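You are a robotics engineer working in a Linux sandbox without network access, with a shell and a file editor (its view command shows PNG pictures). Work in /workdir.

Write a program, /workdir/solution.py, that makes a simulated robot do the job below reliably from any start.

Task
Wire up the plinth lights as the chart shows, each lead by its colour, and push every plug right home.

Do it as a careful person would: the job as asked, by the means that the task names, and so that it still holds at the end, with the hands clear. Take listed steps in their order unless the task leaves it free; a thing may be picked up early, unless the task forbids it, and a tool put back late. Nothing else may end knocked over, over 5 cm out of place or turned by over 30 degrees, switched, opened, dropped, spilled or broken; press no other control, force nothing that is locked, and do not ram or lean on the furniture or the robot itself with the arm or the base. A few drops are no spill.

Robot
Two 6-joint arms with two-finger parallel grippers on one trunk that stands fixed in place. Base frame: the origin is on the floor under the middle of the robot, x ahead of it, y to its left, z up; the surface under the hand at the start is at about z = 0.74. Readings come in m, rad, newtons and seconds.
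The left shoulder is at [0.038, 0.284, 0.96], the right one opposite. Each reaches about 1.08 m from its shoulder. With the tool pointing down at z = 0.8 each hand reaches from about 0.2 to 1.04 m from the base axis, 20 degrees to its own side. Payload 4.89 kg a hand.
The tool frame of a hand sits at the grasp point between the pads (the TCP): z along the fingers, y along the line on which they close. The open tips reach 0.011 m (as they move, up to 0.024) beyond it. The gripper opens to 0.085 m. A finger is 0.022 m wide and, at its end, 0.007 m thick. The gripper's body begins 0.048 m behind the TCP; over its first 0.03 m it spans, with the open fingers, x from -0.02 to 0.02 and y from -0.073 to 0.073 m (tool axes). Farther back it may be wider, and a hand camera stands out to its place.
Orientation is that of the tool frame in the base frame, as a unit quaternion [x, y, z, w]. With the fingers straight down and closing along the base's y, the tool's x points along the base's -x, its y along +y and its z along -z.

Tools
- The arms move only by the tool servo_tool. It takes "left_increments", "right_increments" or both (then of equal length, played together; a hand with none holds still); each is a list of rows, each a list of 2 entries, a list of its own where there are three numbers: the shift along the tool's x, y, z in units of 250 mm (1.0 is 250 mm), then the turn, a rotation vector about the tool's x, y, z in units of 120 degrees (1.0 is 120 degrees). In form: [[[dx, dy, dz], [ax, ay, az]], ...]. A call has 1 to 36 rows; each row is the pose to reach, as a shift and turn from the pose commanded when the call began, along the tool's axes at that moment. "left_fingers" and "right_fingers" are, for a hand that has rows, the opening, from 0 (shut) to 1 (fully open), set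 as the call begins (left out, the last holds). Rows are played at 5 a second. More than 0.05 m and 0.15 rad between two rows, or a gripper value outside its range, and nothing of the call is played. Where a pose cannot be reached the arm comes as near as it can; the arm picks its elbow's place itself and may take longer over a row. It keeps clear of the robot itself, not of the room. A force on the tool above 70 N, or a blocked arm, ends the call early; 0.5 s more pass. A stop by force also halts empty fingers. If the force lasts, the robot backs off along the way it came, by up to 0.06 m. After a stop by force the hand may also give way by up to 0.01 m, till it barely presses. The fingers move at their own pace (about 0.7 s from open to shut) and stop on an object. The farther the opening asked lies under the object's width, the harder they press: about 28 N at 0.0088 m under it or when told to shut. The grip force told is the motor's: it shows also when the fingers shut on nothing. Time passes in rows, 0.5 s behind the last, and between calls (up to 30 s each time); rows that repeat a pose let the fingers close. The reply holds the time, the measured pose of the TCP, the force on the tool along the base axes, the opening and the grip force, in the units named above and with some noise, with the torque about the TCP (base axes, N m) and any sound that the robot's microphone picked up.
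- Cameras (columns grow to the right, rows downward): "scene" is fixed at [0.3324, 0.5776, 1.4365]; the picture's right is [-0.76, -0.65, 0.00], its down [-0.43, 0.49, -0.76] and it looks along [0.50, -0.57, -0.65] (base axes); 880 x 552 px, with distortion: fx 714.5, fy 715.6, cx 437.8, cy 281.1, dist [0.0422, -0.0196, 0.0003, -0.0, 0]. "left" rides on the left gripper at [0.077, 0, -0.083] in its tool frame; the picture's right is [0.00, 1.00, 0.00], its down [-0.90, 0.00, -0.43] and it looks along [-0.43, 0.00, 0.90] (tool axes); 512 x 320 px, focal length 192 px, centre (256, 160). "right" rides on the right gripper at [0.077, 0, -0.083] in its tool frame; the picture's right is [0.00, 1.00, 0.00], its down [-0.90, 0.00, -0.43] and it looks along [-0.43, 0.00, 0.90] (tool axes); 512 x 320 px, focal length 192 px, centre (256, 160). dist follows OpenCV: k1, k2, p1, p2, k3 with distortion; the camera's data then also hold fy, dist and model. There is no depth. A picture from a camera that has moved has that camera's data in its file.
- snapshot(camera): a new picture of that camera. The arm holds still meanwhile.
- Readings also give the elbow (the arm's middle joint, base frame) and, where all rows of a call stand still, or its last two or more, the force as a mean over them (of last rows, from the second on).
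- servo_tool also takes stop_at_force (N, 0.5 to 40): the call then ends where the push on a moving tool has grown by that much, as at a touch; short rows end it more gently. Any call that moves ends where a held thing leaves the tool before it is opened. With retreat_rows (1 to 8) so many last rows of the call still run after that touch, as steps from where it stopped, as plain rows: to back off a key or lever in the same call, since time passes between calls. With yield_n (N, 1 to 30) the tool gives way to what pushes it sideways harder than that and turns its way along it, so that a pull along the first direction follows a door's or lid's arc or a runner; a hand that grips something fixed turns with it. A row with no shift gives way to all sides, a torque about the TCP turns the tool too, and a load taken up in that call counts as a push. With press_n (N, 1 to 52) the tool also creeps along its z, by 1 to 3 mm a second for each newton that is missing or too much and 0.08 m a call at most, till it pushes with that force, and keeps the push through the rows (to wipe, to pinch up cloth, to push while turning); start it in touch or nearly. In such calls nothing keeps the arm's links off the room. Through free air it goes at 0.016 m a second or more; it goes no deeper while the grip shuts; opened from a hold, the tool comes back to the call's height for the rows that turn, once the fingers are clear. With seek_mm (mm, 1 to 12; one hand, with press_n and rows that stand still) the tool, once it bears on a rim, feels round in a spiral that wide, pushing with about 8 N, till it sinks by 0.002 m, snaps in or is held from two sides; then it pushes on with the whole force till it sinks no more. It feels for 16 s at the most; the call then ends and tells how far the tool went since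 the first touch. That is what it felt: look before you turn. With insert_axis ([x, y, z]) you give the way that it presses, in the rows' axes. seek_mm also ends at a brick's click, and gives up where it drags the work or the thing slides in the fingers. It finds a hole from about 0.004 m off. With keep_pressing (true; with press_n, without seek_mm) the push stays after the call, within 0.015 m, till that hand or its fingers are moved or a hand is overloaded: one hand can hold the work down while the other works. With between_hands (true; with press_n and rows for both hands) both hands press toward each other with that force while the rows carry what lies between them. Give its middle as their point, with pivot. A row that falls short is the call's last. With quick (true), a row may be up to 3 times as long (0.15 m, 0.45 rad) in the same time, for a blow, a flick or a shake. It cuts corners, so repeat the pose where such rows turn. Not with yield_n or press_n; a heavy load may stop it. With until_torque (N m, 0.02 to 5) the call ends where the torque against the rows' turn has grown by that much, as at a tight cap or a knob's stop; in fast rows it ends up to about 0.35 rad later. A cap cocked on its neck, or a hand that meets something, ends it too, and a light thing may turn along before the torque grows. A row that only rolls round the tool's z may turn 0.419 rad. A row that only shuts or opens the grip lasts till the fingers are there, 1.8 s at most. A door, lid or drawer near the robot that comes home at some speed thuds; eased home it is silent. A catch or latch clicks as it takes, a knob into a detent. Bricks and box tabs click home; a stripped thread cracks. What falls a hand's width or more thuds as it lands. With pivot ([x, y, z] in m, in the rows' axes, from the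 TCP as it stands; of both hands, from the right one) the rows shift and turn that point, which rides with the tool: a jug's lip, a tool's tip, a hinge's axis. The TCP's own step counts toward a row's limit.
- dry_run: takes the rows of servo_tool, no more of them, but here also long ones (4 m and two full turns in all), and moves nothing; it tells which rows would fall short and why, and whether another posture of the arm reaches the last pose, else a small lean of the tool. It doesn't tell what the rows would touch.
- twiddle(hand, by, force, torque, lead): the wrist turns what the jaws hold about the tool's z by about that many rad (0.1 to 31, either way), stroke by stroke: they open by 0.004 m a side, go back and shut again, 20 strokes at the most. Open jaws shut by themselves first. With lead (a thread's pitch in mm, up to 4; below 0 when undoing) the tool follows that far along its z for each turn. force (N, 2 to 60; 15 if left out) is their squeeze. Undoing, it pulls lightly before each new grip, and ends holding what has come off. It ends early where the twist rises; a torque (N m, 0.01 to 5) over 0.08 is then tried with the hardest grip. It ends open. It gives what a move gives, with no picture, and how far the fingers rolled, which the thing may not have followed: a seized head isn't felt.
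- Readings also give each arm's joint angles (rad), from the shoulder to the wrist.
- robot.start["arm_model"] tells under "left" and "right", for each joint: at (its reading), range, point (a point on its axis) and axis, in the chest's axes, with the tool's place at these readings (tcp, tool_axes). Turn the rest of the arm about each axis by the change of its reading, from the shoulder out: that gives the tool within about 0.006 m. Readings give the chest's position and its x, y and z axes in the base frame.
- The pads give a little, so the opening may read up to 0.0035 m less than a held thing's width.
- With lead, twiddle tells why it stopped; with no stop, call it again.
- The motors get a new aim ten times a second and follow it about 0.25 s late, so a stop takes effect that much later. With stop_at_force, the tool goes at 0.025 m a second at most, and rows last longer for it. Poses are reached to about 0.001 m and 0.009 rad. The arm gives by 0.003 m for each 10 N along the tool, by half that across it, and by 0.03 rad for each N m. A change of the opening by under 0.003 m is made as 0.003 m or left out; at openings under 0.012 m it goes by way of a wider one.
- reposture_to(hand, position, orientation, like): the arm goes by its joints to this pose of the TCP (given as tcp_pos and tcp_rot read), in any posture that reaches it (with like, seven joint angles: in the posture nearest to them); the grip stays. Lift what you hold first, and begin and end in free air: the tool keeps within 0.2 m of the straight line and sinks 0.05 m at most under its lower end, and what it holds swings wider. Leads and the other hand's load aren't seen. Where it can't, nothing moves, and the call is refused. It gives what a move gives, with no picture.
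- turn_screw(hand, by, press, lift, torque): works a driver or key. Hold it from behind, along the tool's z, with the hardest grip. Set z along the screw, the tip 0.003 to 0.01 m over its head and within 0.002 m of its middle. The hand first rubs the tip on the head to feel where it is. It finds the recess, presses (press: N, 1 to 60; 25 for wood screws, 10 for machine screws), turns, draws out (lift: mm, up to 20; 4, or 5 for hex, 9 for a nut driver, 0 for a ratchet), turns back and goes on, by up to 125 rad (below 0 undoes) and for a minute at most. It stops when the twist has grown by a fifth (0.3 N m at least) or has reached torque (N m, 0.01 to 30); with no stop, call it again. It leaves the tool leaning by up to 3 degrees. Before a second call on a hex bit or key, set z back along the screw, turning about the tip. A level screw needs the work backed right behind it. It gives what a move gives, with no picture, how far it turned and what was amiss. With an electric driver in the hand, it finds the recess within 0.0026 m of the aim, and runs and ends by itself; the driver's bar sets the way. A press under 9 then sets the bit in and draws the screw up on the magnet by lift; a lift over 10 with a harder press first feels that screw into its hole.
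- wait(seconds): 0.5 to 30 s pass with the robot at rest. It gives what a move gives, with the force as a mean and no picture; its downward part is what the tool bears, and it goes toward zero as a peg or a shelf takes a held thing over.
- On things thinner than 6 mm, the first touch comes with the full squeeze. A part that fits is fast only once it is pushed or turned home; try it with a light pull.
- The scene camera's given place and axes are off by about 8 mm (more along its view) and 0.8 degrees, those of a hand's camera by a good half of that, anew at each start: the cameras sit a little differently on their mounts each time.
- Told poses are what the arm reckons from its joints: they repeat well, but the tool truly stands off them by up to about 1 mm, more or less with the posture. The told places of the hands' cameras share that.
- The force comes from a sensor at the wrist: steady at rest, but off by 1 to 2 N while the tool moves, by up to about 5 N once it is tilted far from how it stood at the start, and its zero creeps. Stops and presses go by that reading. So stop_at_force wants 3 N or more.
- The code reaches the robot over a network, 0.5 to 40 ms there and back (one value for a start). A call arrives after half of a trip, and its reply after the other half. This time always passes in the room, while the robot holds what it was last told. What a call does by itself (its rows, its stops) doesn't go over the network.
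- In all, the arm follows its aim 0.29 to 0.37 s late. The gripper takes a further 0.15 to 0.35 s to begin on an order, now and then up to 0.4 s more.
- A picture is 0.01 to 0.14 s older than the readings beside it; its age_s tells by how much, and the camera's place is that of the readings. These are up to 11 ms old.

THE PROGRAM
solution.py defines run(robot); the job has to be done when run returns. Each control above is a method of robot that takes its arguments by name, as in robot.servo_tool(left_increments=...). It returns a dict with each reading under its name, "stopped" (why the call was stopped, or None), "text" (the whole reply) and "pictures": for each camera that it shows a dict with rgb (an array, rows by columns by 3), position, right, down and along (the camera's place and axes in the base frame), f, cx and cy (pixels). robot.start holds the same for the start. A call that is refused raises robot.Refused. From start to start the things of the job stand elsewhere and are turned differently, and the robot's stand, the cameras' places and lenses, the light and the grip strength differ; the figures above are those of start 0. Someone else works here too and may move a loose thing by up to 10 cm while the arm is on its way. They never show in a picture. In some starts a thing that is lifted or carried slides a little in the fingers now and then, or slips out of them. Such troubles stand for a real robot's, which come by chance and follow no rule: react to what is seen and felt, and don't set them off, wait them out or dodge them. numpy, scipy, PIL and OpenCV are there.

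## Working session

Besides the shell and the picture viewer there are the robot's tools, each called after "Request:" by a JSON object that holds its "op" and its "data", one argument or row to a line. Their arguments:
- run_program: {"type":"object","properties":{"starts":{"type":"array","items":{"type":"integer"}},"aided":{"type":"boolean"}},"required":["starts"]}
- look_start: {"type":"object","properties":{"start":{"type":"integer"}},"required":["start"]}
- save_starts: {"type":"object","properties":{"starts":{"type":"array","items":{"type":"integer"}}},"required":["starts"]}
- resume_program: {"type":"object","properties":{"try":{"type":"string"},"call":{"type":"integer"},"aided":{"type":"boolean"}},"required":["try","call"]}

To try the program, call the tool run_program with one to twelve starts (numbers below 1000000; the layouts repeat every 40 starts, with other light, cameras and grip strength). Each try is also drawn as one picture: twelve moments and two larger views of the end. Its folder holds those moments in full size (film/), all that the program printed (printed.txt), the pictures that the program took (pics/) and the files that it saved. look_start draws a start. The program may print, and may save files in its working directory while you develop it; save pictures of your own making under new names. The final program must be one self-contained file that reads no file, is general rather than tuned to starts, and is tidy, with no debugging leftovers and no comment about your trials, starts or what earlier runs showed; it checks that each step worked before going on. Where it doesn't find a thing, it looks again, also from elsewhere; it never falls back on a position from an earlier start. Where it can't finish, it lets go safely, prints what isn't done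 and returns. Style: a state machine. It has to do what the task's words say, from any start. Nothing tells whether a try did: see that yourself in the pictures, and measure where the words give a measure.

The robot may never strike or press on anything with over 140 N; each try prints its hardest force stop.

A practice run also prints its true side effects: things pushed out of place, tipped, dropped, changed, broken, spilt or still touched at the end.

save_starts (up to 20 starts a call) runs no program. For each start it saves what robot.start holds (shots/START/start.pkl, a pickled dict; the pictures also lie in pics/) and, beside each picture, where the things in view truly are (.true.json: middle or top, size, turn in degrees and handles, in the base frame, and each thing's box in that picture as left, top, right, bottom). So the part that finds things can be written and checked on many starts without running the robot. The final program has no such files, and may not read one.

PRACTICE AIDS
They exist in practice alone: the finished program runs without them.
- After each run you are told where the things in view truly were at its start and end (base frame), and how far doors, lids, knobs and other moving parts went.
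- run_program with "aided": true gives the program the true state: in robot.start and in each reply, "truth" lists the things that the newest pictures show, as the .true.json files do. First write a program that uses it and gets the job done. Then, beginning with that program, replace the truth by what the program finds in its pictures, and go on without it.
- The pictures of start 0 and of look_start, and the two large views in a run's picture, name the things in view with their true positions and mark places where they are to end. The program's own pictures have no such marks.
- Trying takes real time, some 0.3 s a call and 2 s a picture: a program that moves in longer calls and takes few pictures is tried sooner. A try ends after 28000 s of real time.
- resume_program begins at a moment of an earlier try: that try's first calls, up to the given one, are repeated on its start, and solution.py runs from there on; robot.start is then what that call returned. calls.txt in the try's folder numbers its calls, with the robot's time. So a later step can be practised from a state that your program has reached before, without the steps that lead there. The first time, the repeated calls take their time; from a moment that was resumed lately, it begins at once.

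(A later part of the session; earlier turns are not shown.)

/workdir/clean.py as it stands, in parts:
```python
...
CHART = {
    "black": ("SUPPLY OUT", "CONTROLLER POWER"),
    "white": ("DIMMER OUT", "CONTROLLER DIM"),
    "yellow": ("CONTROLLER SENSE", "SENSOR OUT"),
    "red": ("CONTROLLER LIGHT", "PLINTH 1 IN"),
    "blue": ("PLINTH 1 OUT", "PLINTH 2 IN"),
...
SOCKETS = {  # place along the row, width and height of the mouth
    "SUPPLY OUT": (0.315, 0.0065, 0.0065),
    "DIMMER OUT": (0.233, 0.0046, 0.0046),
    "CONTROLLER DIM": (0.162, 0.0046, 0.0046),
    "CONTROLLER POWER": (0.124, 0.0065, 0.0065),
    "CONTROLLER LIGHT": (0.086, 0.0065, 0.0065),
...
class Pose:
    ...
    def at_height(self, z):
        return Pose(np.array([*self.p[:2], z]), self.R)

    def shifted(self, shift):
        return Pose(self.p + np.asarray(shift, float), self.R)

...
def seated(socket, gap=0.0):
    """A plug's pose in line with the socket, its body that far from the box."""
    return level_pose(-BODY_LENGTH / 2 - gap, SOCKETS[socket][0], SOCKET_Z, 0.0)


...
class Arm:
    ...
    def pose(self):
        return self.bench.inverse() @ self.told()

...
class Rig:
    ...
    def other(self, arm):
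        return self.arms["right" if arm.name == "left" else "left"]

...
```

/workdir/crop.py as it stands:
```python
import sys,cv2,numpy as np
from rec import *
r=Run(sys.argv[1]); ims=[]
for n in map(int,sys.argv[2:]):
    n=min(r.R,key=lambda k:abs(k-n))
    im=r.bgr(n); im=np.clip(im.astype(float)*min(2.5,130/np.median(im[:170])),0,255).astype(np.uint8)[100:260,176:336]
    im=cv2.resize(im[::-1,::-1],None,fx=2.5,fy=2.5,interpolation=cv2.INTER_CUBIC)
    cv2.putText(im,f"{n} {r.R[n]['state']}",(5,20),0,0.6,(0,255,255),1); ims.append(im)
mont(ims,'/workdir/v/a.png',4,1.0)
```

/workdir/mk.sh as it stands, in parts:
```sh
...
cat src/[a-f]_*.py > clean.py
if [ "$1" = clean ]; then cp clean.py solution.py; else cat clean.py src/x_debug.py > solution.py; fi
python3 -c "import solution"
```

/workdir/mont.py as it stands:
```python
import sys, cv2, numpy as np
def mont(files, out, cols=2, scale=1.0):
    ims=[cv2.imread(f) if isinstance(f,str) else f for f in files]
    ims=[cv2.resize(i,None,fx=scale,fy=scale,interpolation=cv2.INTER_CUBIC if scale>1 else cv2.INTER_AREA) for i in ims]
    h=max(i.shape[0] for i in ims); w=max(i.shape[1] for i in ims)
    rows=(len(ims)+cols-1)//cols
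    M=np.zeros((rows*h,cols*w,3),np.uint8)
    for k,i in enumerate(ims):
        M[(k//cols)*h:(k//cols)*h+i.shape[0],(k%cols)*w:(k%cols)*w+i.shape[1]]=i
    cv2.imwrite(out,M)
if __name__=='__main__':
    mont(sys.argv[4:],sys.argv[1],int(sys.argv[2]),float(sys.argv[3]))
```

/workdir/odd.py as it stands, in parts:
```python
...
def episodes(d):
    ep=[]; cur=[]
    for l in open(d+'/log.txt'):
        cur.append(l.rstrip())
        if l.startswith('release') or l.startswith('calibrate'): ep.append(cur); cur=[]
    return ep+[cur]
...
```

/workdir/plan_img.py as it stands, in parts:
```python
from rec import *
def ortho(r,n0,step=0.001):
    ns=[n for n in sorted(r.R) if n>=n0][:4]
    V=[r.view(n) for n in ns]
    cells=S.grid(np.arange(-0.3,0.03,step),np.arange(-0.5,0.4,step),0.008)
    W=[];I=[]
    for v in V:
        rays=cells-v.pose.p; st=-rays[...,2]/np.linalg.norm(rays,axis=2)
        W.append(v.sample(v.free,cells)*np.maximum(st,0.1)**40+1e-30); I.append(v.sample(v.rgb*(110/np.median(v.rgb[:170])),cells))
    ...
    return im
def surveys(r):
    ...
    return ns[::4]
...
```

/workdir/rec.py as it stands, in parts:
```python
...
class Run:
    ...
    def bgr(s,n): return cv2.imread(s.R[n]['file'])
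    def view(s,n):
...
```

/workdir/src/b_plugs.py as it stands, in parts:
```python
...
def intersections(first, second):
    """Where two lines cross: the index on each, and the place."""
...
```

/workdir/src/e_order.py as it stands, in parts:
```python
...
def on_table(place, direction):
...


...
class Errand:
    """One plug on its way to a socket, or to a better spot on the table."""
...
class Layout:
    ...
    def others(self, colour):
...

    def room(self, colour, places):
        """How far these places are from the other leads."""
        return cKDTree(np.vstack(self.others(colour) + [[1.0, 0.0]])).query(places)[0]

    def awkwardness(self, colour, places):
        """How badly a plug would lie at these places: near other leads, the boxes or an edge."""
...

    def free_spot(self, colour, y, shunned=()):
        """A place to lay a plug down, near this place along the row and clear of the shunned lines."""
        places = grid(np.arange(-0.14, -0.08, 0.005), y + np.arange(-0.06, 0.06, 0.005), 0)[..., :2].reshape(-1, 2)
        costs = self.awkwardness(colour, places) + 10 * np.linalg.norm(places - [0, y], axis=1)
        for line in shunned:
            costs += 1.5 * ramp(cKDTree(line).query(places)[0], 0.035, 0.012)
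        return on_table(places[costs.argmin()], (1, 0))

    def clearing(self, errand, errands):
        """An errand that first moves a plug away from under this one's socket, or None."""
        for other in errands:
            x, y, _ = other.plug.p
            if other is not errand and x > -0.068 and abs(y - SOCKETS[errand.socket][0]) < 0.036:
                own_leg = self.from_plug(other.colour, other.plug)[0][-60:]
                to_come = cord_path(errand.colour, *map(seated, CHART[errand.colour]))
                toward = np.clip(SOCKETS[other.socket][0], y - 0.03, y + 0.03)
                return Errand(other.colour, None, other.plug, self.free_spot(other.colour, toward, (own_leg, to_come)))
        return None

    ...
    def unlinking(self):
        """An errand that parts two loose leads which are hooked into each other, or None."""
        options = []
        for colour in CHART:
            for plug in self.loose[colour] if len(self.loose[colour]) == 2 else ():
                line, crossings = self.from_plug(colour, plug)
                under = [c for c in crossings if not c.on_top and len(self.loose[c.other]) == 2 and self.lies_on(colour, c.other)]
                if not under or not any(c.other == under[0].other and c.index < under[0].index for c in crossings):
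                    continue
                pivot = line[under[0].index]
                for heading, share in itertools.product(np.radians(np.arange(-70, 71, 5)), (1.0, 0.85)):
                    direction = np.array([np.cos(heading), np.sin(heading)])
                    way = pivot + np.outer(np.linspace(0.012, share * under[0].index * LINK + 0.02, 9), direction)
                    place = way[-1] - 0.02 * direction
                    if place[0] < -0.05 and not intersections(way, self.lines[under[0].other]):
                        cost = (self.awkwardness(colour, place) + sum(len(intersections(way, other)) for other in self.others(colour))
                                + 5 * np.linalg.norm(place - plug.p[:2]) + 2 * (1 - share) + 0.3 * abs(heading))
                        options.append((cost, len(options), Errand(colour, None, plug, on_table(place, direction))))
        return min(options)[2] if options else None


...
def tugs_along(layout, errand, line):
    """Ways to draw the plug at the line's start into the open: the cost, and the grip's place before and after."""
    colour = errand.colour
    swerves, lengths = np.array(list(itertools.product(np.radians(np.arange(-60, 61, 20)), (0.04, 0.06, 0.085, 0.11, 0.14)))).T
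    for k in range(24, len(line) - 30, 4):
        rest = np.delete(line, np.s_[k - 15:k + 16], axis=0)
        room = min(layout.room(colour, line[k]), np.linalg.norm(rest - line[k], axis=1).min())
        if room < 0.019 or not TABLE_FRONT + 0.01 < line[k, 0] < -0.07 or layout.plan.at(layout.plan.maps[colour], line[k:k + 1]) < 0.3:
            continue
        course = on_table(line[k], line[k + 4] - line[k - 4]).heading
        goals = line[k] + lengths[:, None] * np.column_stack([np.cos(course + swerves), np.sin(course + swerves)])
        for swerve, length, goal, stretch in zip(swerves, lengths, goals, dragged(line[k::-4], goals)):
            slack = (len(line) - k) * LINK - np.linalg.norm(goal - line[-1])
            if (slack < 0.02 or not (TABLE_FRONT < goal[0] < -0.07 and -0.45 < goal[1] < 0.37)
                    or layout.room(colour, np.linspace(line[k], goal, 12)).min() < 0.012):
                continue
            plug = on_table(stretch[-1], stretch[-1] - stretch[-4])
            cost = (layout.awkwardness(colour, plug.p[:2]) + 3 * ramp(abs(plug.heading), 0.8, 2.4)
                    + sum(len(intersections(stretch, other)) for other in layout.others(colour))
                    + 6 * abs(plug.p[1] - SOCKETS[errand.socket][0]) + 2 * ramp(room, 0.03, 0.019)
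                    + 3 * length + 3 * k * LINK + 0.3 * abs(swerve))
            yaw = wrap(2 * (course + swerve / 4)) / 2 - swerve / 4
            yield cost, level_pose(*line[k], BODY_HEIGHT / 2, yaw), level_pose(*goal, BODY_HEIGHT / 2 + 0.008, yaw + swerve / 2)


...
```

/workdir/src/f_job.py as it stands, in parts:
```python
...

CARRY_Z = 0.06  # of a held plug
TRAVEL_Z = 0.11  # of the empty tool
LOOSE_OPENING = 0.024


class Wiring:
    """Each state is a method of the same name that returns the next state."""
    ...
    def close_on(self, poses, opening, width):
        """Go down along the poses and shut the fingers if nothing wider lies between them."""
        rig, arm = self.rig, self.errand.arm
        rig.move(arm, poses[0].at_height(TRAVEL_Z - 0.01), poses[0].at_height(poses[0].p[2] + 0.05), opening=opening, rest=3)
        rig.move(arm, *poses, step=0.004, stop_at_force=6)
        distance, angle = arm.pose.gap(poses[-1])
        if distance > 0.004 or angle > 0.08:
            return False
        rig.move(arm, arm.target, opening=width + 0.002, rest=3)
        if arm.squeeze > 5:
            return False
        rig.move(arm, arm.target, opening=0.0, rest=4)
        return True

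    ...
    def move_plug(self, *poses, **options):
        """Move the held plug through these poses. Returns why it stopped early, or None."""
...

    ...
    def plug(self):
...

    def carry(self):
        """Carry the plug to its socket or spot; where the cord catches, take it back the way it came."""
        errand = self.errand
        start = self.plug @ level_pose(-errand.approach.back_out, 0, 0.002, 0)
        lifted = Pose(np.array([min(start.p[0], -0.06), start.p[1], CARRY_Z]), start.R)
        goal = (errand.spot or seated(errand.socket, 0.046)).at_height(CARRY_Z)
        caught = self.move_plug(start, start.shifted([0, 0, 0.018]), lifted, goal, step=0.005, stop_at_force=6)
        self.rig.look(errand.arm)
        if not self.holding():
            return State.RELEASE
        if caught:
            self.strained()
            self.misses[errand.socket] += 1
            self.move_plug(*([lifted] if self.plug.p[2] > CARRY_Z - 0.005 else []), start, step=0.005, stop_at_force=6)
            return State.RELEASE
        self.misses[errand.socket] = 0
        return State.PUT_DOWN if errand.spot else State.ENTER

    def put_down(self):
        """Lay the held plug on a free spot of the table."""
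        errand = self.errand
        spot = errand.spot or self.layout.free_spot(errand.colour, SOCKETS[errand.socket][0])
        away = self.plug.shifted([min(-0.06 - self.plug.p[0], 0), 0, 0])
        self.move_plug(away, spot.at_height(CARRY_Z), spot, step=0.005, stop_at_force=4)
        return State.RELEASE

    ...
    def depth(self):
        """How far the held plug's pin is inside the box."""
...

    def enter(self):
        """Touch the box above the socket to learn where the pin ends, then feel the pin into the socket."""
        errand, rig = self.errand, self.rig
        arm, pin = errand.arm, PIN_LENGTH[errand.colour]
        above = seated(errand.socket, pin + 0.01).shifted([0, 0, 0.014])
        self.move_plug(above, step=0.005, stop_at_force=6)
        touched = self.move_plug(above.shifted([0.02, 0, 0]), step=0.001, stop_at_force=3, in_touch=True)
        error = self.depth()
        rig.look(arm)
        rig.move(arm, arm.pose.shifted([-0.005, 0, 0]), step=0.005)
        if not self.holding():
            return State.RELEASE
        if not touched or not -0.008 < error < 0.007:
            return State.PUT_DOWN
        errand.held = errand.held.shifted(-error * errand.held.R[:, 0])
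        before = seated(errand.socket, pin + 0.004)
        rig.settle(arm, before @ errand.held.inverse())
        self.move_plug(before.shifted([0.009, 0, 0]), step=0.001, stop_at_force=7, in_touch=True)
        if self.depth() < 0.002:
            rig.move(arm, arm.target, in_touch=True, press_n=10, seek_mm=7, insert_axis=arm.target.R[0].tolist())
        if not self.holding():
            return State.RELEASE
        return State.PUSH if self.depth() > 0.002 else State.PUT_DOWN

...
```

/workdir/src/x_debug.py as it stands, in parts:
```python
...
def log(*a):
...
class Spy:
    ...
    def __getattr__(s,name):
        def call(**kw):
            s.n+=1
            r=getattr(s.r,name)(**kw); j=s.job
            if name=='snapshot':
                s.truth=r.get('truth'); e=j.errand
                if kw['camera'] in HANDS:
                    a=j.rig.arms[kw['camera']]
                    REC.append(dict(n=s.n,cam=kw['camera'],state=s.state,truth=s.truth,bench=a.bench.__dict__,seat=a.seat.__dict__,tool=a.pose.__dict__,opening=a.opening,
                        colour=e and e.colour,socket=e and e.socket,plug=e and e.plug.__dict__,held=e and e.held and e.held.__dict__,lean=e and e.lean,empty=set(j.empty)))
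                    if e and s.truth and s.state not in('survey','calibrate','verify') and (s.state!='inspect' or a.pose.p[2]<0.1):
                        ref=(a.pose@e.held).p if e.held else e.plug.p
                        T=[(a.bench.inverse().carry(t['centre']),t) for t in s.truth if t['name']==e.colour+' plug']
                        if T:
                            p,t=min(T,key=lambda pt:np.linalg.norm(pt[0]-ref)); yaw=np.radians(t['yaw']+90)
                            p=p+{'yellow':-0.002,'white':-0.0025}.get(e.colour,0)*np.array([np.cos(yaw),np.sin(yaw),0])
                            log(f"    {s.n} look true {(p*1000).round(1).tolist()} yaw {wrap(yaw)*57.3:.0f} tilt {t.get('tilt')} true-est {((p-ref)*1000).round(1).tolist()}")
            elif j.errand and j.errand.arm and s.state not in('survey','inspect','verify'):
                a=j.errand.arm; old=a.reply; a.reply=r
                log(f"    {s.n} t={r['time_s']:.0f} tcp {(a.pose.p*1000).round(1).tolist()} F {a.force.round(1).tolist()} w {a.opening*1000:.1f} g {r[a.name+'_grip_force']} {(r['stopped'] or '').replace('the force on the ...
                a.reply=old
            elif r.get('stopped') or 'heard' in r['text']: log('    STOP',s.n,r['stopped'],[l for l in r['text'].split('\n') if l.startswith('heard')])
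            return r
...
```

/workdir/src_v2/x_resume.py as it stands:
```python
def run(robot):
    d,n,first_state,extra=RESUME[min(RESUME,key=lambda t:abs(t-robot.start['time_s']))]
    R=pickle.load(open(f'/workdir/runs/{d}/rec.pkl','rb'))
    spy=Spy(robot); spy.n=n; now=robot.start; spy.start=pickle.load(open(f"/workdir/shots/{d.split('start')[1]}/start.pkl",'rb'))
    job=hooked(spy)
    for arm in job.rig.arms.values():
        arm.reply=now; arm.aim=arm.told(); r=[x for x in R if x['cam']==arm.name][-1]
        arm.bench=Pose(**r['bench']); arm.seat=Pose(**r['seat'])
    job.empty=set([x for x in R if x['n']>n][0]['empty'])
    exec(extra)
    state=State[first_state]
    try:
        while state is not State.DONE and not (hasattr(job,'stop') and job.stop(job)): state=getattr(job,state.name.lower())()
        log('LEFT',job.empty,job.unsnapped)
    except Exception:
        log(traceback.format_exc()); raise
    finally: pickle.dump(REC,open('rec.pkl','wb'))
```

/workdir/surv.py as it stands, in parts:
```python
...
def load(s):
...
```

```bash
cd /workdir && python3 odd.py '016*' | grep -v "black -> POWER left plug \[-14, 124\] 0deg | veri regr push |  |  bla:[0-9./]*$" | sed 's/surv insp gras carr ente push/ok/; s/surv insp gras carr put_/park/' | cut -c1-190
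```

```text
== 016_start5 15 episodes 
  16 white -> [-135, 326] 0deg left plug [-42, 331] 0deg | park |  |  [[0,0,2]] cost 0.0 
  197 yellow -> SENSOR OUT right plug [-145, -51] -60deg | surv ok | MISSING snap |  [[0,0,2]] cost 0.0 
  330 green -> [-85, -184] 0deg right plug [-46, -189] -10deg | park |  |  [[0,0,2]] cost 0.0 
== 016_start16 19 episodes 
  148 red -> [-90, -68] 0deg left plug [-63, 22] 30deg | park |  |  [[0,0,2]] cost 0.0 
  172 yellow -> SENSE left plug [-109, -74] 0deg | surv insp |  |  [[-15,-22,15],[-3,0,15],[-3,0,2]] back 0.050 cost 8.0 
  254 green -> PLINTH 3 IN right plug [-172, -236] -30deg | ok | SEEK |  [[0,0,2]] cost 0.0 
  289 green -> PLINTH 3 IN right plug [-14, -338] 0deg | regr push pull put_ |  |  
  368 yellow -> SENSE right plug [-109, -74] 0deg tug [-184, -101] -> [-149, -122] | surv tug |  |  
  383 yellow -> SENSE left plug [-106, -72] 0deg | surv insp gras |  |  [[-15,-23,16],[-3,0,16],[-3,0,2]] back 0.050 cost 6.2 
  433 yellow -> SENSE left plug [-102, -74] -90deg | ok | SEEK snap |  [[0,0,2]] cost 0.0 
== 016_start17 20 episodes 
  370 green -> PLINTH 2 OUT right plug [-129, -170] 60deg | surv insp gras carr |  |  [[-10,0,2],[0,0,2]] back 0.045 cost 2.5 
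  396 green -> PLINTH 2 OUT right plug [-144, -201] 70deg tug [-163, -245] -> [-217, -272] | surv tug |  |  
  444 yellow -> SENSE left plug [-14, 48] 0deg | veri regr push |  |  
  455 red -> PLINTH 1 IN right plug [-14, -94] 0deg | veri regr push |  |  
  466 blue -> PLINTH 1 OUT right plug [-14, -146] 0deg | veri regr push |  |  
  477 blue -> PLINTH 2 IN right plug [-14, -216] 0deg | veri regr push |  |  
  488 green -> PLINTH 3 IN right plug [-14, -338] 0deg | veri regr push |  |  
  499 yellow -> SENSOR OUT right plug [-14, -21] 0deg | veri regr push |  |  
== 016_start18 21 episodes 
  48 black -> [-120, 129] 0deg left plug [-63, 94] 0deg | park |  |  [[20,0,2],[0,0,2]] cost 1.0 
  104 black -> SUPPLY OUT left plug [-76, 185] 0deg | ok | SEEK |  [[0,0,2]] cost 0.0 
  139 black -> SUPPLY OUT left plug [-14, 315] 0deg | regr push pull put_ |  |  
  184 black -> SUPPLY OUT left plug [-84, 317] 20deg | surv insp gras |  |  [[0,0,2]] cost 0.4 
  268 green -> [-85, -182] 0deg right plug [-52, -182] 0deg | park |  |  [[0,0,2]] cost 0.0 
  418 black -> SUPPLY OUT left plug [-84, 322] 30deg | surv insp gras |  |  [[0,0,2]] cost 0.6 
  438 black -> SUPPLY OUT left plug [-84, 323] 30deg tug [-173, 154] -> [-74, 106] | surv tug |  |  
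  453 black -> SUPPLY OUT left plug [-111, 322] 90deg | ok | SEEK |  [[0,0,1]] cost 0.0 
  487 black -> SUPPLY OUT left plug [-14, 315] 0deg | regr push | snap |  
== 016_start19 15 episodes 
  110 black -> POWER left plug [-117, 116] -30deg | ok | SEEK snap |  [[0,0,2]] cost 0.0 
  308 red -> PLINTH 1 IN right plug [-99, -20] -30deg | surv insp |  |  [[0,30,15],[0,0,15],[0,0,2]] back 0.035 cost 9.4 
  324 red -> PLINTH 1 IN right plug [-99, -20] -30deg tug [-186, 37] -> [-238, 134] | surv tug |  |  
  435 white -> DIMMER OUT left plug [-14, 233] 0deg | veri regr push |  |  whi:0.7/0.1
== 016_start20 16 episodes 
  142 yellow -> [-85, -128] 0deg right plug [-48, -128] 20deg | park |  |  [[0,0,2]] cost 0.0 
  324 green -> PLINTH 2 OUT right plug [-54, -171] 30deg | ok | SEEK snap |  [[0,0,2]] cost 0.3 
  356 blue -> PLINTH 1 OUT right plug [-84, -333] 10deg | surv surv insp | MISSING |  [[0,22,15],[0,0,15],[0,0,1]] cost 6.3 
  378 blue -> PLINTH 1 OUT right plug [-84, -333] 10deg tug [-160, -359] -> [-242, -384] | surv surv tug | MISSING |  
== 016_start21 15 episodes 
  367 green -> PLINTH 2 OUT right plug [-85, -203] 40deg | surv insp |  |  [[30,0,2],[0,0,2]] cost 9.1 
  383 green -> PLINTH 2 OUT right plug [-85, -203] 40deg tug [-134, -245] -> [-198, -301] | surv tug |  |  
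== 016_start22 16 episodes 
  16 black -> [-85, 267] 0deg left plug [-46, 197] -20deg | park |  |  [[0,0,2]] cost 0.0 
  40 black -> [-85, 124] 0deg left plug [-67, 128] -20deg | park |  |  [[0,0,2]] cost 0.0 
  189 yellow -> [-85, -58] 0deg right plug [-51, -63] -10deg | park |  |  [[0,0,2]] cost 0.0 
== 016_start23 14 episodes 
  176 yellow -> SENSOR OUT right plug [-127, -119] -20deg | surv insp gras |  |  [[0,0,5]] cost 1.0 
== 016_start24 14 episodes 
  237 yellow -> SENSE right plug [-69, -104] 30deg | ok | SEEK snap |  [[0,0,2]] cost 0.0 
  271 red -> [-85, -57] 0deg right plug [-52, 2] 0deg | park |  |  [[0,0,2]] cost 0.0 
  391 blue -> PLINTH 2 IN right plug [-102, -378] -60deg | ok | SEEK snap |  [[0,0,2]] cost 0.0 
== 016_start25 14 episodes 
  16 white -> [-130, 329] 0deg left plug [-54, 344] 0deg | park |  |  [[0,0,2]] cost 0.0 
== 016_start26 13 episodes 
```

```bash
cd /workdir && cat > seeks.py <<'EOF'
from odd import *
for d in sorted(glob.glob('runs/'+sys.argv[1])):
    for e in episodes(d):
        t='\n'.join(e)
        if 'SEEK' in t:
            h=[l for l in e if l.startswith('choose')][0].split(') ')[1].split(' lean')[0]
            print(d[5:],h)
            k=[i for i,l in enumerate(e) if l.startswith('inspect')][0]
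            o=[]
            for l in e[k+1:]:
                if 'look true' in l: o.append('L'+re.sub(r'.*yaw (\S+) tilt (\S+) true-est ',r'\1/\2',l).replace(' ',''))
                elif 'SEEK' in l or 'TOUCH' in l: o.append(('S' if 'SEEK' in l else 'T')+re.search(r'tcp (\[.*?\])',l)[1].replace(' ','')+('snap' if 'snap' in l else ''))
            print('   ',' '.join(o))
EOF
python3 seeks.py '01[56]*' | cut -c1-260
```

```text
015_start11 yellow -> CONTROLLER SENSE right
    L-8/90[-0.3,-0.1,0.5] L0/90[-0.3,-0.2,-0.0] T[-31.2,48.6,68.5] L0/90[-0.1,-0.4,-0.0] T[-29.4,48.0,54.5] S[-19.6,47.7,55.7] T[-19.3,47.8,55.7] T[-17.0,48.2,55.3]snap L0/88[0.9,-0.1,0.4]
015_start11 green -> PLINTH 3 IN right
    T[-28.8,-337.9,68.5] T[-26.9,-337.7,53.9] S[-22.9,-337.2,56.4] T[-21.5,-337.1,56.5] T[-20.1,-337.1,56.5] T[-12.0,-337.2,55.2] T[-12.5,-343.4,54.2]
015_start11 green -> PLINTH 2 OUT right
    T[-29.7,-267.0,68.4] T[-27.7,-268.2,54.0] S[-23.9,-267.7,55.5] T[-19.6,-267.8,55.8]snap
015_start12 yellow -> SENSOR OUT right
    L-49/90[0.3,-0.5,0.5] L0/90[-0.5,-0.8,0.3] T[-32.1,-21.4,69.1] L0/90[-0.2,-0.4,-0.4] T[-30.2,-21.0,54.5] S[-20.5,-20.9,55.3] T[-19.0,-20.5,55.1]snap L0/88[-0.6,-0.2,0.8]
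015_start15 green -> PLINTH 3 IN right
    T[-28.2,-338.0,68.9] T[-26.5,-337.9,53.7] S[-23.3,-338.5,55.3] T[-18.5,-338.5,55.1]snap
015_start2 black -> SUPPLY OUT left
    L27/90[0.5,0.3,0.3] L0/90[0.8,0.6,-0.5] T[-29.4,315.5,67.3] L0/90[0.8,0.6,-0.6] T[-27.5,315.0,53.4] S[-24.5,314.5,54.8] T[-18.3,314.4,53.8]snap L0/90[-1.0,-0.0,0.1]
015_start2 black -> CONTROLLER POWER left
    L-46/83[-1.1,0.9,1.3] L-1/83[-0.6,-0.2,1.3] T[-33.4,124.3,68.4] L0/83[-0.6,-0.2,1.4] T[-31.7,123.6,54.2] S[-28.5,123.3,56.3] T[-27.0,123.0,56.1] T[-26.1,122.9,56.0] L0/88[-5.1,0.3,2.3] T[-12.8,123.2,57.5]
015_start2 green -> PLINTH 2 OUT right
    T[-28.4,-267.7,71.1] T[-27.0,-267.5,57.0] S[-23.3,-267.7,58.9] T[-22.0,-267.4,59.0] T[-21.6,-267.4,59.0] T[-12.6,-267.7,58.3] T[-25.2,-260.6,55.5]
015_start9 red -> PLINTH 1 IN right
    L-5/90[0.7,0.5,0.5] L0/90[0.8,1.1,-0.1] T[-29.2,-93.9,68.2] L0/90[0.8,0.9,0.1] T[-27.4,-93.8,53.9] S[-22.2,-94.0,56.6] T[-21.7,-93.8,56.8] T[-19.1,-93.6,56.3] L0/90[-4.0,0.5,0.6] T[-11.1,-94.2,55.9] T[-12.8,-99.8,54.5]
016_start16 green -> PLINTH 3 IN right
    T[-29.3,-338.3,68.5] T[-27.3,-338.0,54.5] S[-21.8,-337.7,58.3] T[-20.5,-337.4,58.3] T[-20.0,-337.4,58.7] T[-18.8,-337.3,59.1]
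016_start16 yellow -> CONTROLLER SENSE left
    L-92/85[-0.4,-0.4,2.0] L0/85[0.8,0.1,1.4] T[-33.3,47.8,68.3] L0/85[0.8,0.8,1.5] T[-31.8,48.0,55.0] S[-25.0,47.4,53.5] T[-20.3,47.3,53.0]snap L1/88[-0.5,1.0,2.9]
016_start18 black -> SUPPLY OUT left
    L-2/90[0.8,-0.5,1.0] L0/90[1.0,-0.0,0.9] T[-28.7,315.5,68.1] L0/90[1.4,0.5,0.6] T[-26.8,314.7,53.8] S[-22.4,314.4,57.0] T[-21.1,314.4,57.1] T[-20.9,314.3,57.2] T[-20.2,314.3,57.4] L0/82[1.2,0.3,0.8]
016_start18 black -> SUPPLY OUT left
    L84/84[0.4,1.5,2.0] L1/84[0.8,-0.2,2.3] T[-29.0,315.0,68.0] L0/84[1.4,-0.1,1.6] T[-27.3,315.2,53.7] S[-24.5,314.7,54.9] T[-22.7,314.9,55.1] T[-22.3,314.9,55.4] T[-21.3,314.9,55.0] L0/83[0.5,-0.2,1.9]
016_start19 black -> CONTROLLER POWER left
    L-37/90[1.3,-0.8,1.5] L0/90[0.8,-0.9,1.5] T[-29.0,123.8,68.3] L0/90[1.4,-0.7,1.1] T[-27.0,123.5,53.8] S[-24.1,123.4,55.1] T[-20.7,123.3,55.5] T[-18.6,123.1,55.6]snap L0/87[0.3,-0.9,1.1]
016_start20 green -> PLINTH 2 OUT right
    T[-28.9,-268.3,67.7] T[-26.9,-267.7,53.4] S[-23.8,-266.7,55.0] T[-17.3,-266.8,53.6]snap
016_start24 yellow -> CONTROLLER SENSE right
    L27/90[-0.2,0.6,-0.3] L0/90[-0.6,-0.5,-0.6] T[-32.9,48.7,69.4] L0/90[-0.3,-0.2,-0.6] T[-31.3,48.1,54.3] S[-24.1,47.9,55.5] T[-22.6,48.2,55.6] T[-13.2,48.7,54.4]snap L0/90[-5.5,-0.4,-0.2]
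016_start24 blue -> PLINTH 2 IN right
    L-57/90[-0.4,0.7,-0.3] L0/90[-1.0,0.2,-0.7] T[-27.8,-215.8,68.4] L0/90[-0.6,0.4,-0.8] T[-25.8,-215.7,53.9] S[-21.0,-215.2,57.3] T[-19.6,-215.2,57.3] T[-11.1,-215.4,55.4]snap L-1/86[-4.8,-0.3,-0.3]
```

```bash
cd /workdir && cat > entry.py <<'EOF'
from odd import *
import numpy as np,collections
R=[]
for d in sorted(glob.glob('runs/'+sys.argv[1])):
    for e in episodes(d):
        t='\n'.join(e)
        if 'enter[' not in t or 'push[' not in t: continue
        c=[l for l in e if l.startswith('choose')][0].split(') ')[1].split()[0]
        a=[i for i,l in enumerate(e) if l.startswith('carry')][0]; b=[i for i,l in enumerate(e) if l.startswith('enter')][0]; p=[i for i,l in enumerate(e) if l.startswith('push')][0]
        X=lambda l:eval(re.search(r'tcp (\[.*?\])',l)[1])
        m=[l for l in e[a+1:b] if ' tcp ' in l and 'SEEK' not in l]
        face=[l for l in m if 'TOUCH' in l][0]
        ps=[l for l in e[b+1:p] if ' tcp ' in l]
        tr=[l for l in e[a+1:b] if 'look true' in l]
        off=eval(tr[0].split('true-est ')[1]) if tr else None
        R.append((c if c in('yellow','white') else 'barrel',X(m[-1])[0]-X(face)[0],'SEEK' in t,len(ps) if 'snap' in t else 9,X(ps[-1])[0]-X(face)[0],off,tr and tr[0].split('tilt ')[1].split()[0]))
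for k in('barrel','white','yellow'):
    H=collections.defaultdict(list)
    for r in R:
        if r[0]==k: H[round(r[1]*2)/2].append(('s' if r[2] else '')+str(r[3]))
    print(k); 
    for x in sorted(H): print('  ',x,dict(collections.Counter(H[x])))
    print('  final',np.percentile([r[4] for r in R if r[0]==k and r[3]==1],[0,5,50,95,100]).round(1))
EOF
python3 entry.py '01[56]*'
```

```text
barrel
   1.5 {'s1': 1, 's3': 1, 's9': 2}
   2.0 {'s3': 2, 's1': 3, '2': 4, '1': 11, 's9': 2, 's2': 2}
   2.5 {'1': 27, '2': 13}
   3.0 {'1': 33, '2': 2}
   3.5 {'1': 77}
   4.0 {'1': 16}
  final [ 8.5  9.4  9.7 10.1 13. ]
white
   3.0 {'3': 1}
   3.5 {'1': 16}
   4.0 {'1': 25}
   4.5 {'1': 5}
  final [13.7 13.8 14.1 14.6 14.7]
yellow
   1.5 {'s1': 1, 's2': 1}
   2.0 {'s2': 1, 's1': 1}
   3.0 {'1': 3}
   3.5 {'1': 12}
   4.0 {'1': 20}
   4.5 {'1': 7}
   5.0 {'1': 1}
  final [12.7 12.8 13.2 13.5 13.6]
```

```bash
cd /workdir && cat >> entry.py <<'EOF'
if len(sys.argv)>2:
    B=[r for r in R if r[0]=='barrel' and r[5]]
    for lo,hi in((0,2.3),(2.3,2.8),(2.8,3.3),(3.3,9)):
        o=np.array([r[5]+[int(r[6])] for r in B if lo<r[1]<=hi]); print(lo,hi,len(o),'mean',o.mean(0).round(2),'sd',o.std(0).round(2))
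    print([(r[5][1:],r[6]) for r in B if r[1]<=2.3])
EOF
python3 entry.py '01[56]*' 1 | tail -5 | cut -c1-600
python3 - <<'EOF'
import pickle,glob,numpy as np
for d in sorted(glob.glob('/workdir/runs/016*')):
    R=pickle.load(open(d+'/rec.pkl','rb')); o=[]
    for cam in('left','right'):
        b=[r for r in R if r['cam']==cam][-1]['bench']; o.append(round((b['p'][2]-0.74)*1000,1))
    print(d[-7:],o,end=' ')
EOF
```

```text
0 2.3 17 mean [7.800e-01 3.100e-01 7.000e-02 8.929e+01] sd [0.67 0.52 0.86 2.19]
2.3 2.8 32 mean [ 8.300e-01 -4.000e-02 -5.000e-02  9.009e+01] sd [0.56 0.48 0.65 0.58]
2.8 3.3 30 mean [7.60e-01 6.00e-02 0.00e+00 9.04e+01] sd [0.52 0.41 0.69 0.88]
3.3 9 67 mean [9.600e-01 3.000e-02 3.200e-01 9.001e+01] sd [0.63 0.45 0.74 0.53]
[([0.4, 0.5], '90'), ([0.6, -0.6], '90'), ([-0.2, 1.4], '83'), ([0.4, -0.8], '90'), ([0.2, -0.6], '90'), ([0.9, 0.1], '90'), ([0.6, 0.5], '90'), ([0.5, 0.6], '90'), ([-0.1, 1.6], '84'), ([-0.7, 1.1], '90'), ([0.8, 0.1], '90'), ([1.1, 0.6], '90'), ([1.1, -0.2], '90'), ([-0.4, 0.3], '90'), ([0.4, -0.8], '90'), ([-0.3, -1.7], '92'), ([-0.1, -0.9], '89')]
start16 [np.float64(-0.5), np.float64(-0.3)] start17 [np.float64(-0.4), np.float64(0.5)] start18 [np.float64(-0.5), np.float64(-0.4)] start19 [np.float64(-1.0), np.float64(-0.2)] start20 [np.float64(-0.0), np.float64(-0.2)] start21 [np.float64(-0.1), np.float64(0.2)] start22 [np.float64(-0.4), np.float64(-0.4)] start23 [np.float64(0.5), np.float64(0.0)] start24 [np.float64(0.5), np.float64(0.8)] start25 [np.float64(0.3), np.float64(-0.7)] start26 [np.float64(-0.2), np.float64(0.7)] _start5 [np.float64(-2.0), np.float64(0.7)] 
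```

```bash
cd /workdir && grep -E "^verify" runs/016_start16/log.txt | cut -c1-220; tail -4 runs/016_start16/calls.txt | cut -c1-150; python3 t9.py 016_start16:148 016_start16:172 016_start16:368 016_start16:433 | cut -c1-100; cp v/a.png v/b.png; python3 - <<'EOF'
import sys; sys.path.insert(0,'/workdir')
from rec import *
r=Run('016_start16'); ns=[n for n in sorted(r.R) if r.R[n]['state']=='verify'][-6:]
n=min(ns,key=lambda n:abs(r.view(n).pose.p[1]-0.048)); im=r.bgr(n)
im=np.clip(im.astype(float)*min(2.5,130/np.median(im[:170])),0,255).astype(np.uint8)[::-1,::-1]
b=cv2.imread('v/b.png'); im=cv2.resize(im[90:],None,fx=b.shape[1]/512,fy=b.shape[1]/512,interpolation=cv2.INTER_CUBIC)
cv2.imwrite('v/a.png',cv2.resize(np.vstack([b,im]),None,fx=0.85,fy=0.85,interpolation=cv2.INTER_AREA))
EOF
```

```text
verify[529-537] -> REGRIP (0.7s) bla:-0.1/0.1 whi:0.5/0.1 whi:-0.5/0.1 bla:6.9/0.22 red:-0.5/0.08 yel:-0.8/0.09 yel:-0.1/0.09 red:-0.7/0.08 blu:-0.3/0.08 blu:-0.4/0.07 gre:-0.1/0.08 gre:-0.1/0.09
verify[549-557] -> FINISH (0.7s) bla:0.0/0.1 whi:0.4/0.1 whi:-0.4/0.1 bla:8.2/0.21 red:-0.4/0.08 yel:-0.6/0.09 yel:-0.4/0.1 red:-0.8/0.09 blu:-0.5/0.08 blu:-0.4/0.07 gre:-0.5/0.08 gre:-0.3/0.09
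556 998.8 s snapshot
557 998.8 s snapshot
558 1003.3 s servo_tool
559 1007.2 s servo_tool
016_start16:148 INSPECT ('red', None, 'left') [] 3.5
016_start16:172 INSPECT ('yellow', 'CONTROLLER SENSE', 'left') [] 3.4
016_start16:368 INSPECT ('yellow', 'CONTROLLER SENSE', 'left') [] 2.1
016_start16:433 INSPECT ('yellow', 'CONTROLLER SENSE', 'left') [] 2.2
```

View /workdir/v/a.png

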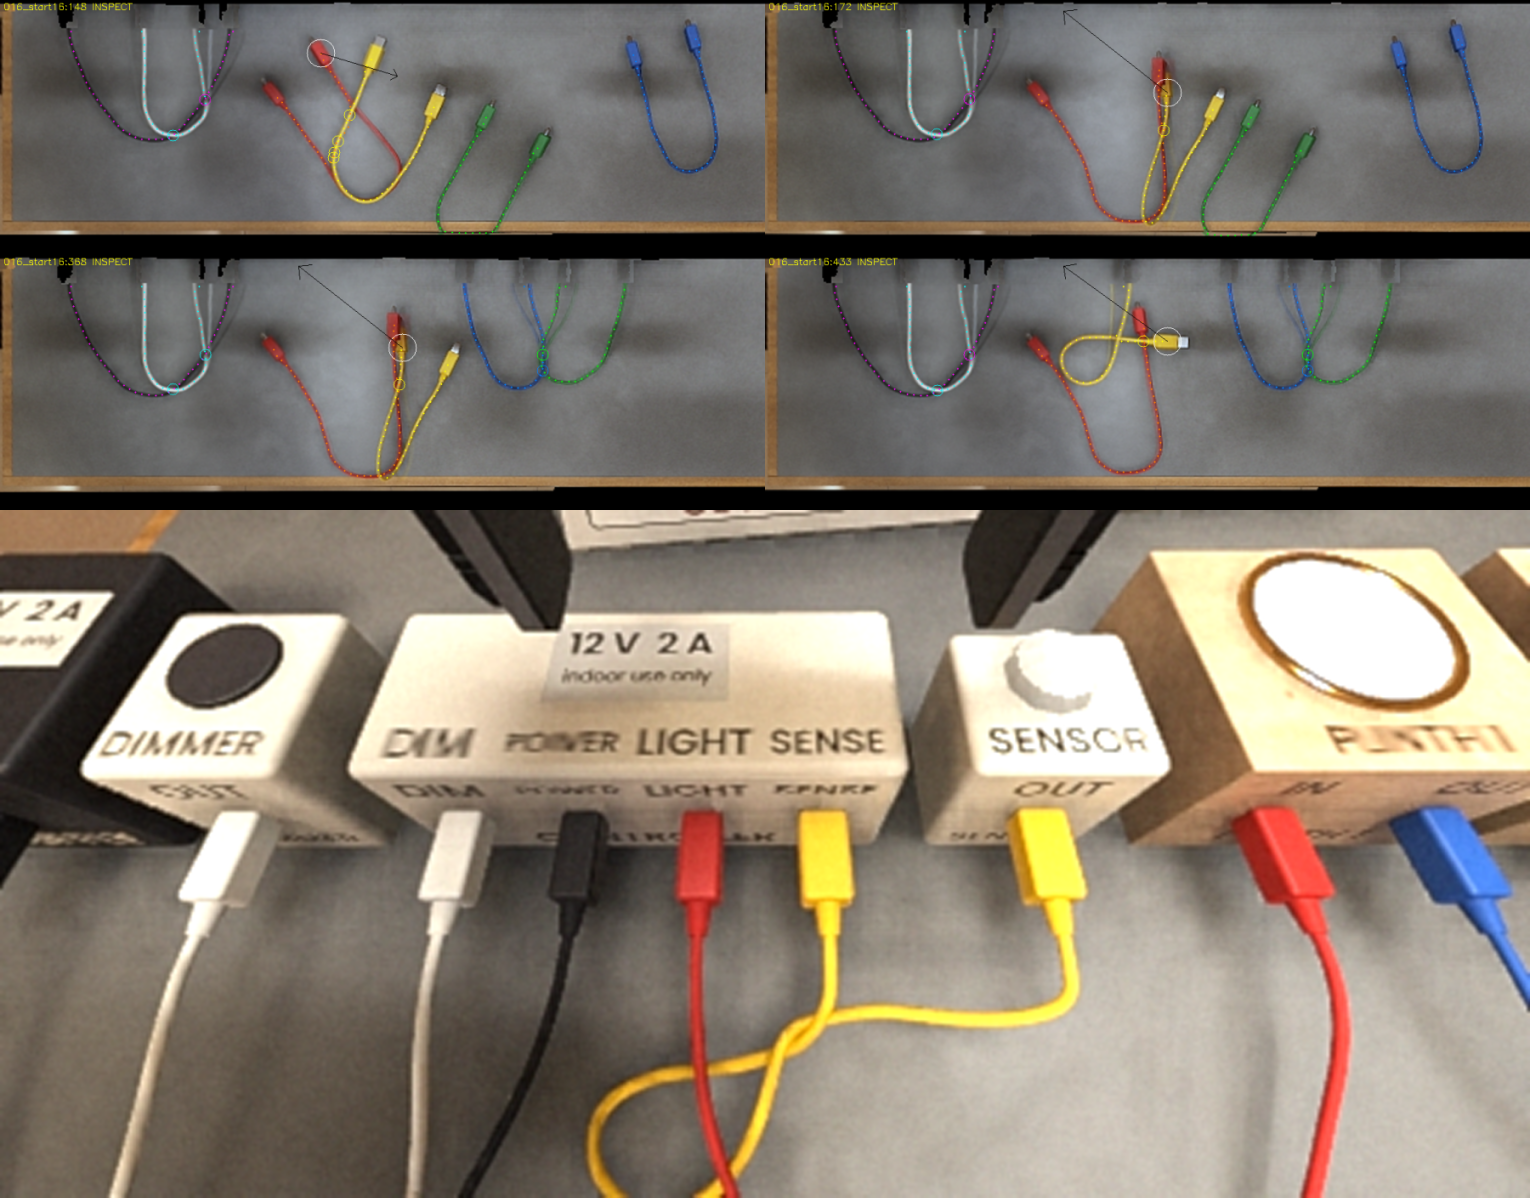

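```bash
cd /workdir && cat > show.sh <<'EOF'
awk -v a=$2 -v b=$3 '{n=0; if (match($0,/[0-9]+/)) n=substr($0,RSTART,RLENGTH)+0; if (n>=a && n<=b) print}' runs/$1/log.txt | cut -c1-170
EOF
sh show.sh 016_start18 148 153; sh show.sh 016_start18 196 203; sh show.sh 016_start18 430 436; echo; sh show.sh 016_start23 188 195; echo; sh show.sh 016_start17 384 395; python3 crop.py 016_start18 197 431 466 471; cp v/a.png v/b.png;  python3 crop.py 016_start23 189 ; python3 -c "
import cv2,numpy as np
a=cv2.imread('v/a.png');b=cv2.imread('v/b.png');cv2.imwrite('v/a.png',cv2.resize(np.hstack([b,a[:,:400]]),None,fx=.8,fy=.8))"
```

```text
    148 t=275 tcp [-25.1, 314.9, 54.4] F [-4.6, 0.9, 0.2] w 13.0 g 44.1   
    149 t=282 tcp [-53.8, 315.0, 53.8] F [-0.2, 0.1, -0.4] w 13.0 g 43.2   
pull_out[148-149] -> PUT_DOWN (0.0s) 
    150 t=288 tcp [-94.8, 320.3, 27.6] F [-0.4, -0.1, 0.3] w 13.0 g 44.3  TOUCH  
put_down[150-150] -> RELEASE (0.0s) 
    151 t=290 tcp [-94.8, 320.3, 27.7] F [-0.4, 0.0, -0.1] w 23.8 g 0.1   
    152 t=294 tcp [-104.9, 320.1, 109.4] F [-0.6, 0.3, -0.5] w 23.8 g 0.1   
release[151-152] -> SURVEY (0.0s) 
survey[153-158] -> CHOOSE (4.1s) bla>whi red>yel
    197 look true [-83.0, 319.1, 6.5] yaw 24 tilt 90 true-est [3.4, 1.1, 0.0]
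    198 t=369 tcp [-91.8, 315.1, 76.9] F [-0.5, 0.8, 0.1] w 21.6 g 0.2   
    199 t=372 tcp [-91.6, 315.2, 26.8] F [-0.6, 0.3, 0.5] w 21.6 g 0.0   
    200 t=374 tcp [-91.6, 315.2, 26.8] F [-0.5, 0.3, 0.4] w 16.6 g 4.7   
    201 t=381 tcp [-91.6, 315.2, 26.8] F [-0.3, 0.3, 0.7] w 16.6 g 43.2   
grasp[198-201] -> RELEASE (0.0s) 
    202 t=383 tcp [-91.6, 315.2, 26.8] F [-0.6, 0.4, 0.4] w 23.8 g 0.0   
    203 t=387 tcp [-100.8, 315.1, 110.4] F [-0.5, 0.5, -0.2] w 24.1 g 0.1   
release[202-203] -> SURVEY (0.0s) 
    431 look true [-84.0, 320.1, 6.5] yaw 28 tilt 90 true-est [1.9, -0.9, 0.0]
    432 t=796 tcp [-90.6, 318.4, 76.7] F [-0.6, 0.6, 0.0] w 22.0 g 0.2   
    433 t=800 tcp [-89.9, 318.4, 27.0] F [-0.7, 0.6, 0.3] w 22.0 g 0.0   
    434 t=802 tcp [-89.9, 318.3, 27.1] F [-0.3, 0.9, 0.4] w 16.6 g 4.5   
    435 t=808 tcp [-89.9, 318.3, 27.1] F [-0.3, 0.7, 0.1] w 16.6 g 43.6   
grasp[432-435] -> RELEASE (0.0s) 
    436 t=810 tcp [-89.9, 318.3, 27.1] F [-0.3, 0.9, 0.3] w 24.1 g 0.0   
release[436-437] -> SURVEY (0.0s) 

    189 look true [-126.8, -120.6, 6.0] yaw -22 tilt 90 true-est [0.3, -0.8, -0.5]
    190 t=318 tcp [-132.3, -117.4, 80.5] F [-0.6, 0.6, 1.4] w 24.5 g 0.1   
    191 t=321 tcp [-132.5, -118.0, 30.2] F [-0.2, 0.5, 0.6] w 24.5 g 0.0   
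    192 t=324 tcp [-132.6, -117.9, 30.7] F [-0.0, 0.8, 0.7] w 15.2 g 7.1   
grasp[190-192] -> RELEASE (0.0s) 
    193 t=325 tcp [-132.6, -117.9, 30.7] F [-0.3, 0.9, 0.6] w 24.5 g 0.0   
    194 t=330 tcp [-142.6, -117.6, 109.8] F [-0.5, 0.5, 0.3] w 24.5 g 0.1   
release[193-194] -> SURVEY (0.0s) 
survey[195-200] -> CHOOSE (3.4s) gre>yel yel>red

    384 t=656 tcp [-136.5, -182.7, 76.7] F [0.1, -0.5, 1.8] w 22.0 g 0.0   
    385 t=660 tcp [-131.7, -174.6, 26.7] F [0.3, -0.1, 1.0] w 22.0 g 0.1   
    386 t=662 tcp [-131.8, -174.6, 26.7] F [0.2, -0.1, 1.1] w 14.8 g 0.0   
    387 t=664 tcp [-131.7, -174.6, 26.8] F [0.2, 0.1, 1.3] w 13.1 g 40.8   
grasp[384-388] -> CARRY (0.0s) 
    389 t=667 tcp [-150.1, -208.9, 29.9] F [2.7, -0.2, 1.8] w 12.7 g 40.7  TOUCH  
    391 t=668 tcp [-150.8, -211.2, 30.6] F [4.5, 0.8, 2.5] w 12.7 g 41.0  TOUCH  
carry[389-391] -> RELEASE (0.0s) 
    392 t=672 tcp [-149.5, -211.0, 30.9] F [1.6, 0.2, 2.2] w 23.9 g 0.2   
    393 t=673 tcp [-152.8, -211.3, 49.9] F [4.8, 0.4, 1.0] w 24.3 g 0.0  TOUCH  
    394 t=676 tcp [-128.6, -209.6, 44.3] F [-0.5, -0.1, 1.4] w 23.6 g 0.0   
    395 t=679 tcp [-138.9, -209.6, 109.6] F [-0.5, -0.2, 1.0] w 23.6 g 0.0   
release[392-395] -> SURVEY (0.0s) 
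```

View /workdir/v/a.png

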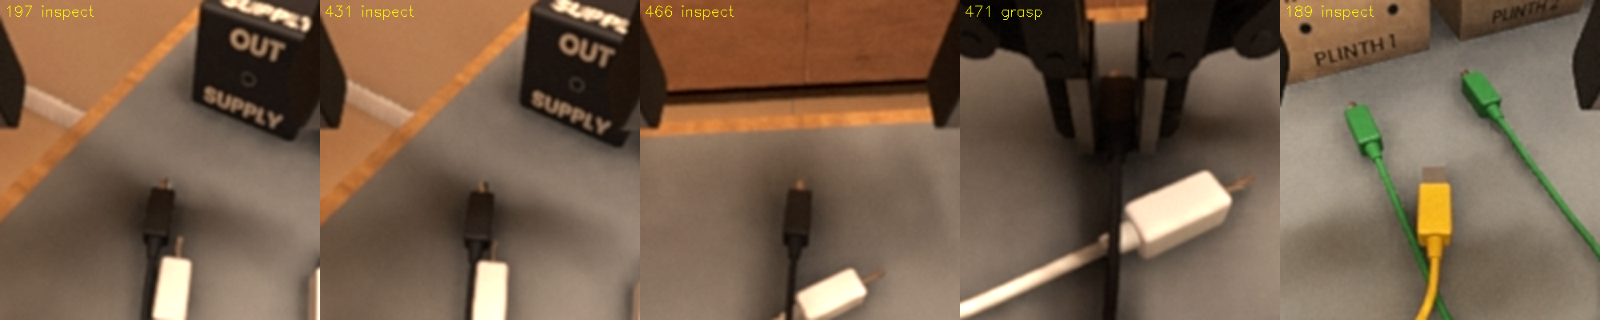

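```bash
cd /workdir && python3 - <<'EOF'
def sub(f,a,b,n=1):
    s=open(f).read(); assert s.count(a)>=1,(f,a); open(f,'w').write(s.replace(a,b,n))
B='src/b_plugs.py'; E='src/e_order.py'; F='src/f_job.py'; D='src/d_grasp.py'; X='src/x_debug.py'
sub(F,"        if arm.squeeze > 5:\n","        if arm.squeeze > 3 and arm.opening > width + 0.0012:\n")
sub(F,"if self.depth() < 0.002:","if self.depth() < IN_MOUTH:")
sub(F,"if self.depth() > 0.002 else","if self.depth() > IN_MOUTH else")
sub(F,"LOOSE_OPENING = 0.024\n","LOOSE_OPENING = 0.024\nIN_MOUTH = 0.0009  # a pin that is this far in has found its socket\nPIN_DROOP = 0.0004\n")
sub(F,"before = seated(errand.socket, pin + 0.004)","before = seated(errand.socket, pin + 0.004).shifted([0, 0, PIN_DROOP])")
sub(F,'''        lifted = Pose(np.array([min(start.p[0], -0.06), start.p[1], CARRY_Z]), start.R)
        goal = (errand.spot or seated(errand.socket, 0.046)).at_height(CARRY_Z)
        caught = self.move_plug(start, start.shifted([0, 0, 0.018]), lifted, goal, step=0.005, stop_at_force=6)
''','''        height = SKIM_Z if errand.spot and not self.layout.hurdles(errand.colour, start.p, errand.spot.p) else CARRY_Z
        lifted = Pose(np.array([min(start.p[0], -0.06), start.p[1], height]), start.R)
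        goal = (errand.spot or seated(errand.socket, 0.046)).at_height(height)
        caught = self.move_plug(start, start.at_height(SKIM_Z), lifted, goal, step=0.005, stop_at_force=6)
''')
sub(F,"self.plug.p[2] > CARRY_Z - 0.005","self.plug.p[2] > height - 0.005")
sub(F,"CARRY_Z = 0.06  # of a held plug\n","CARRY_Z = 0.06  # of a held plug\nSKIM_Z = 0.026  # of a held plug with nothing in its way\n")
sub(F,"self.move_plug(away, spot.at_height(CARRY_Z), spot,","self.move_plug(away, spot.at_height(away.p[2] if errand.spot else CARRY_Z), spot,")
sub(E,'''        return cKDTree(np.vstack(self.others(colour) + [[1.0, 0.0]])).query(places)[0]
''','''        pins = [plug.carry([x, 0, 0])[:2] for name in CHART if name != colour for plug in self.loose[name] for x in (0.012, 0.024)]
        return cKDTree(np.vstack(self.others(colour) + pins + [[1.0, 0.0]])).query(places)[0]

    def hurdles(self, colour, *way):
        """How often a way through these places crosses other leads."""
        return sum(len(intersections(np.array(way)[:, :2], other)) for other in self.others(colour))
''')
sub(E,'''    def free_spot(self, colour, y, shunned=()):
        """A place to lay a plug down, near this place along the row and clear of the shunned lines."""
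''','''    def free_spot(self, colour, y, shunned=(), origin=None):
        """A place to lay a plug down: near y, clear of the shunned lines and with a free way from the origin."""
''')
sub(E,'''        return on_table(places[costs.argmin()], (1, 0))
''','''        if origin is not None:
            costs += [2 * self.hurdles(colour, origin[:2], place) for place in places]
        return on_table(places[costs.argmin()], (1, 0))
''')
sub(E,"x > -0.068 and","x > -0.062 and")
sub(E,'''                toward = np.clip(SOCKETS[other.socket][0], y - 0.03, y + 0.03)
                return Errand(other.colour, None, other.plug, self.free_spot(other.colour, toward, (own_leg, to_come)))
''','''                spot = self.free_spot(other.colour, y, (own_leg, to_come), other.plug.p)
                return Errand(other.colour, None, other.plug, spot)
''')
sub(E,"self.awkwardness(colour, place) + sum(len(intersections(way, other)) for other in self.others(colour))","self.awkwardness(colour, place) + self.hurdles(colour, *way)")
sub(E,'''                    + sum(len(intersections(stretch, other)) for other in layout.others(colour))
''','''                    + layout.hurdles(colour, *stretch)
''')
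EOF
cat > resume_table.py <<'EOF'
RESUME={1007.2:('016_start16',557,'REGRIP','job.suspect={"CONTROLLER SENSE"}; job.tested={"CONTROLLER POWER"}')}
EOF
sed -i "s/job.empty=set(\[x for x in R if x\['n'\]>n\]\[0\]\['empty'\])/job.empty=set(([x for x in R if x['n']>n] or R[-1:])[0]['empty'])/" src/x_resume.py; ls shots | tr '\n' ' '; sh mkres.sh;  python3 t9.py 016_start16:148 016_start5:16 016_start22:16 016_start24:271 016_start20:142 016_start18:268 | cut -c1-100
```

```text
0 1 10 11 12 13 14 15 16 17 18 19 2 20 21 22 23 24 25 26 27 28 29 3 4 5 6 7 8 9 016_start16:148 INSPECT ('yellow', 'CONTROLLER SENSE', 'left') [] 3.5
016_start5:16 INSPECT ('white', None, 'left') [] 4.9
016_start22:16 INSPECT ('black', None, 'left') [] 5.0
016_start24:271 INSPECT ('red', None, 'right') [] 2.8
016_start20:142 INSPECT ('yellow', None, 'right') [] 3.5
016_start18:268 INSPECT ('black', 'SUPPLY OUT', 'left') [] 3.5
```

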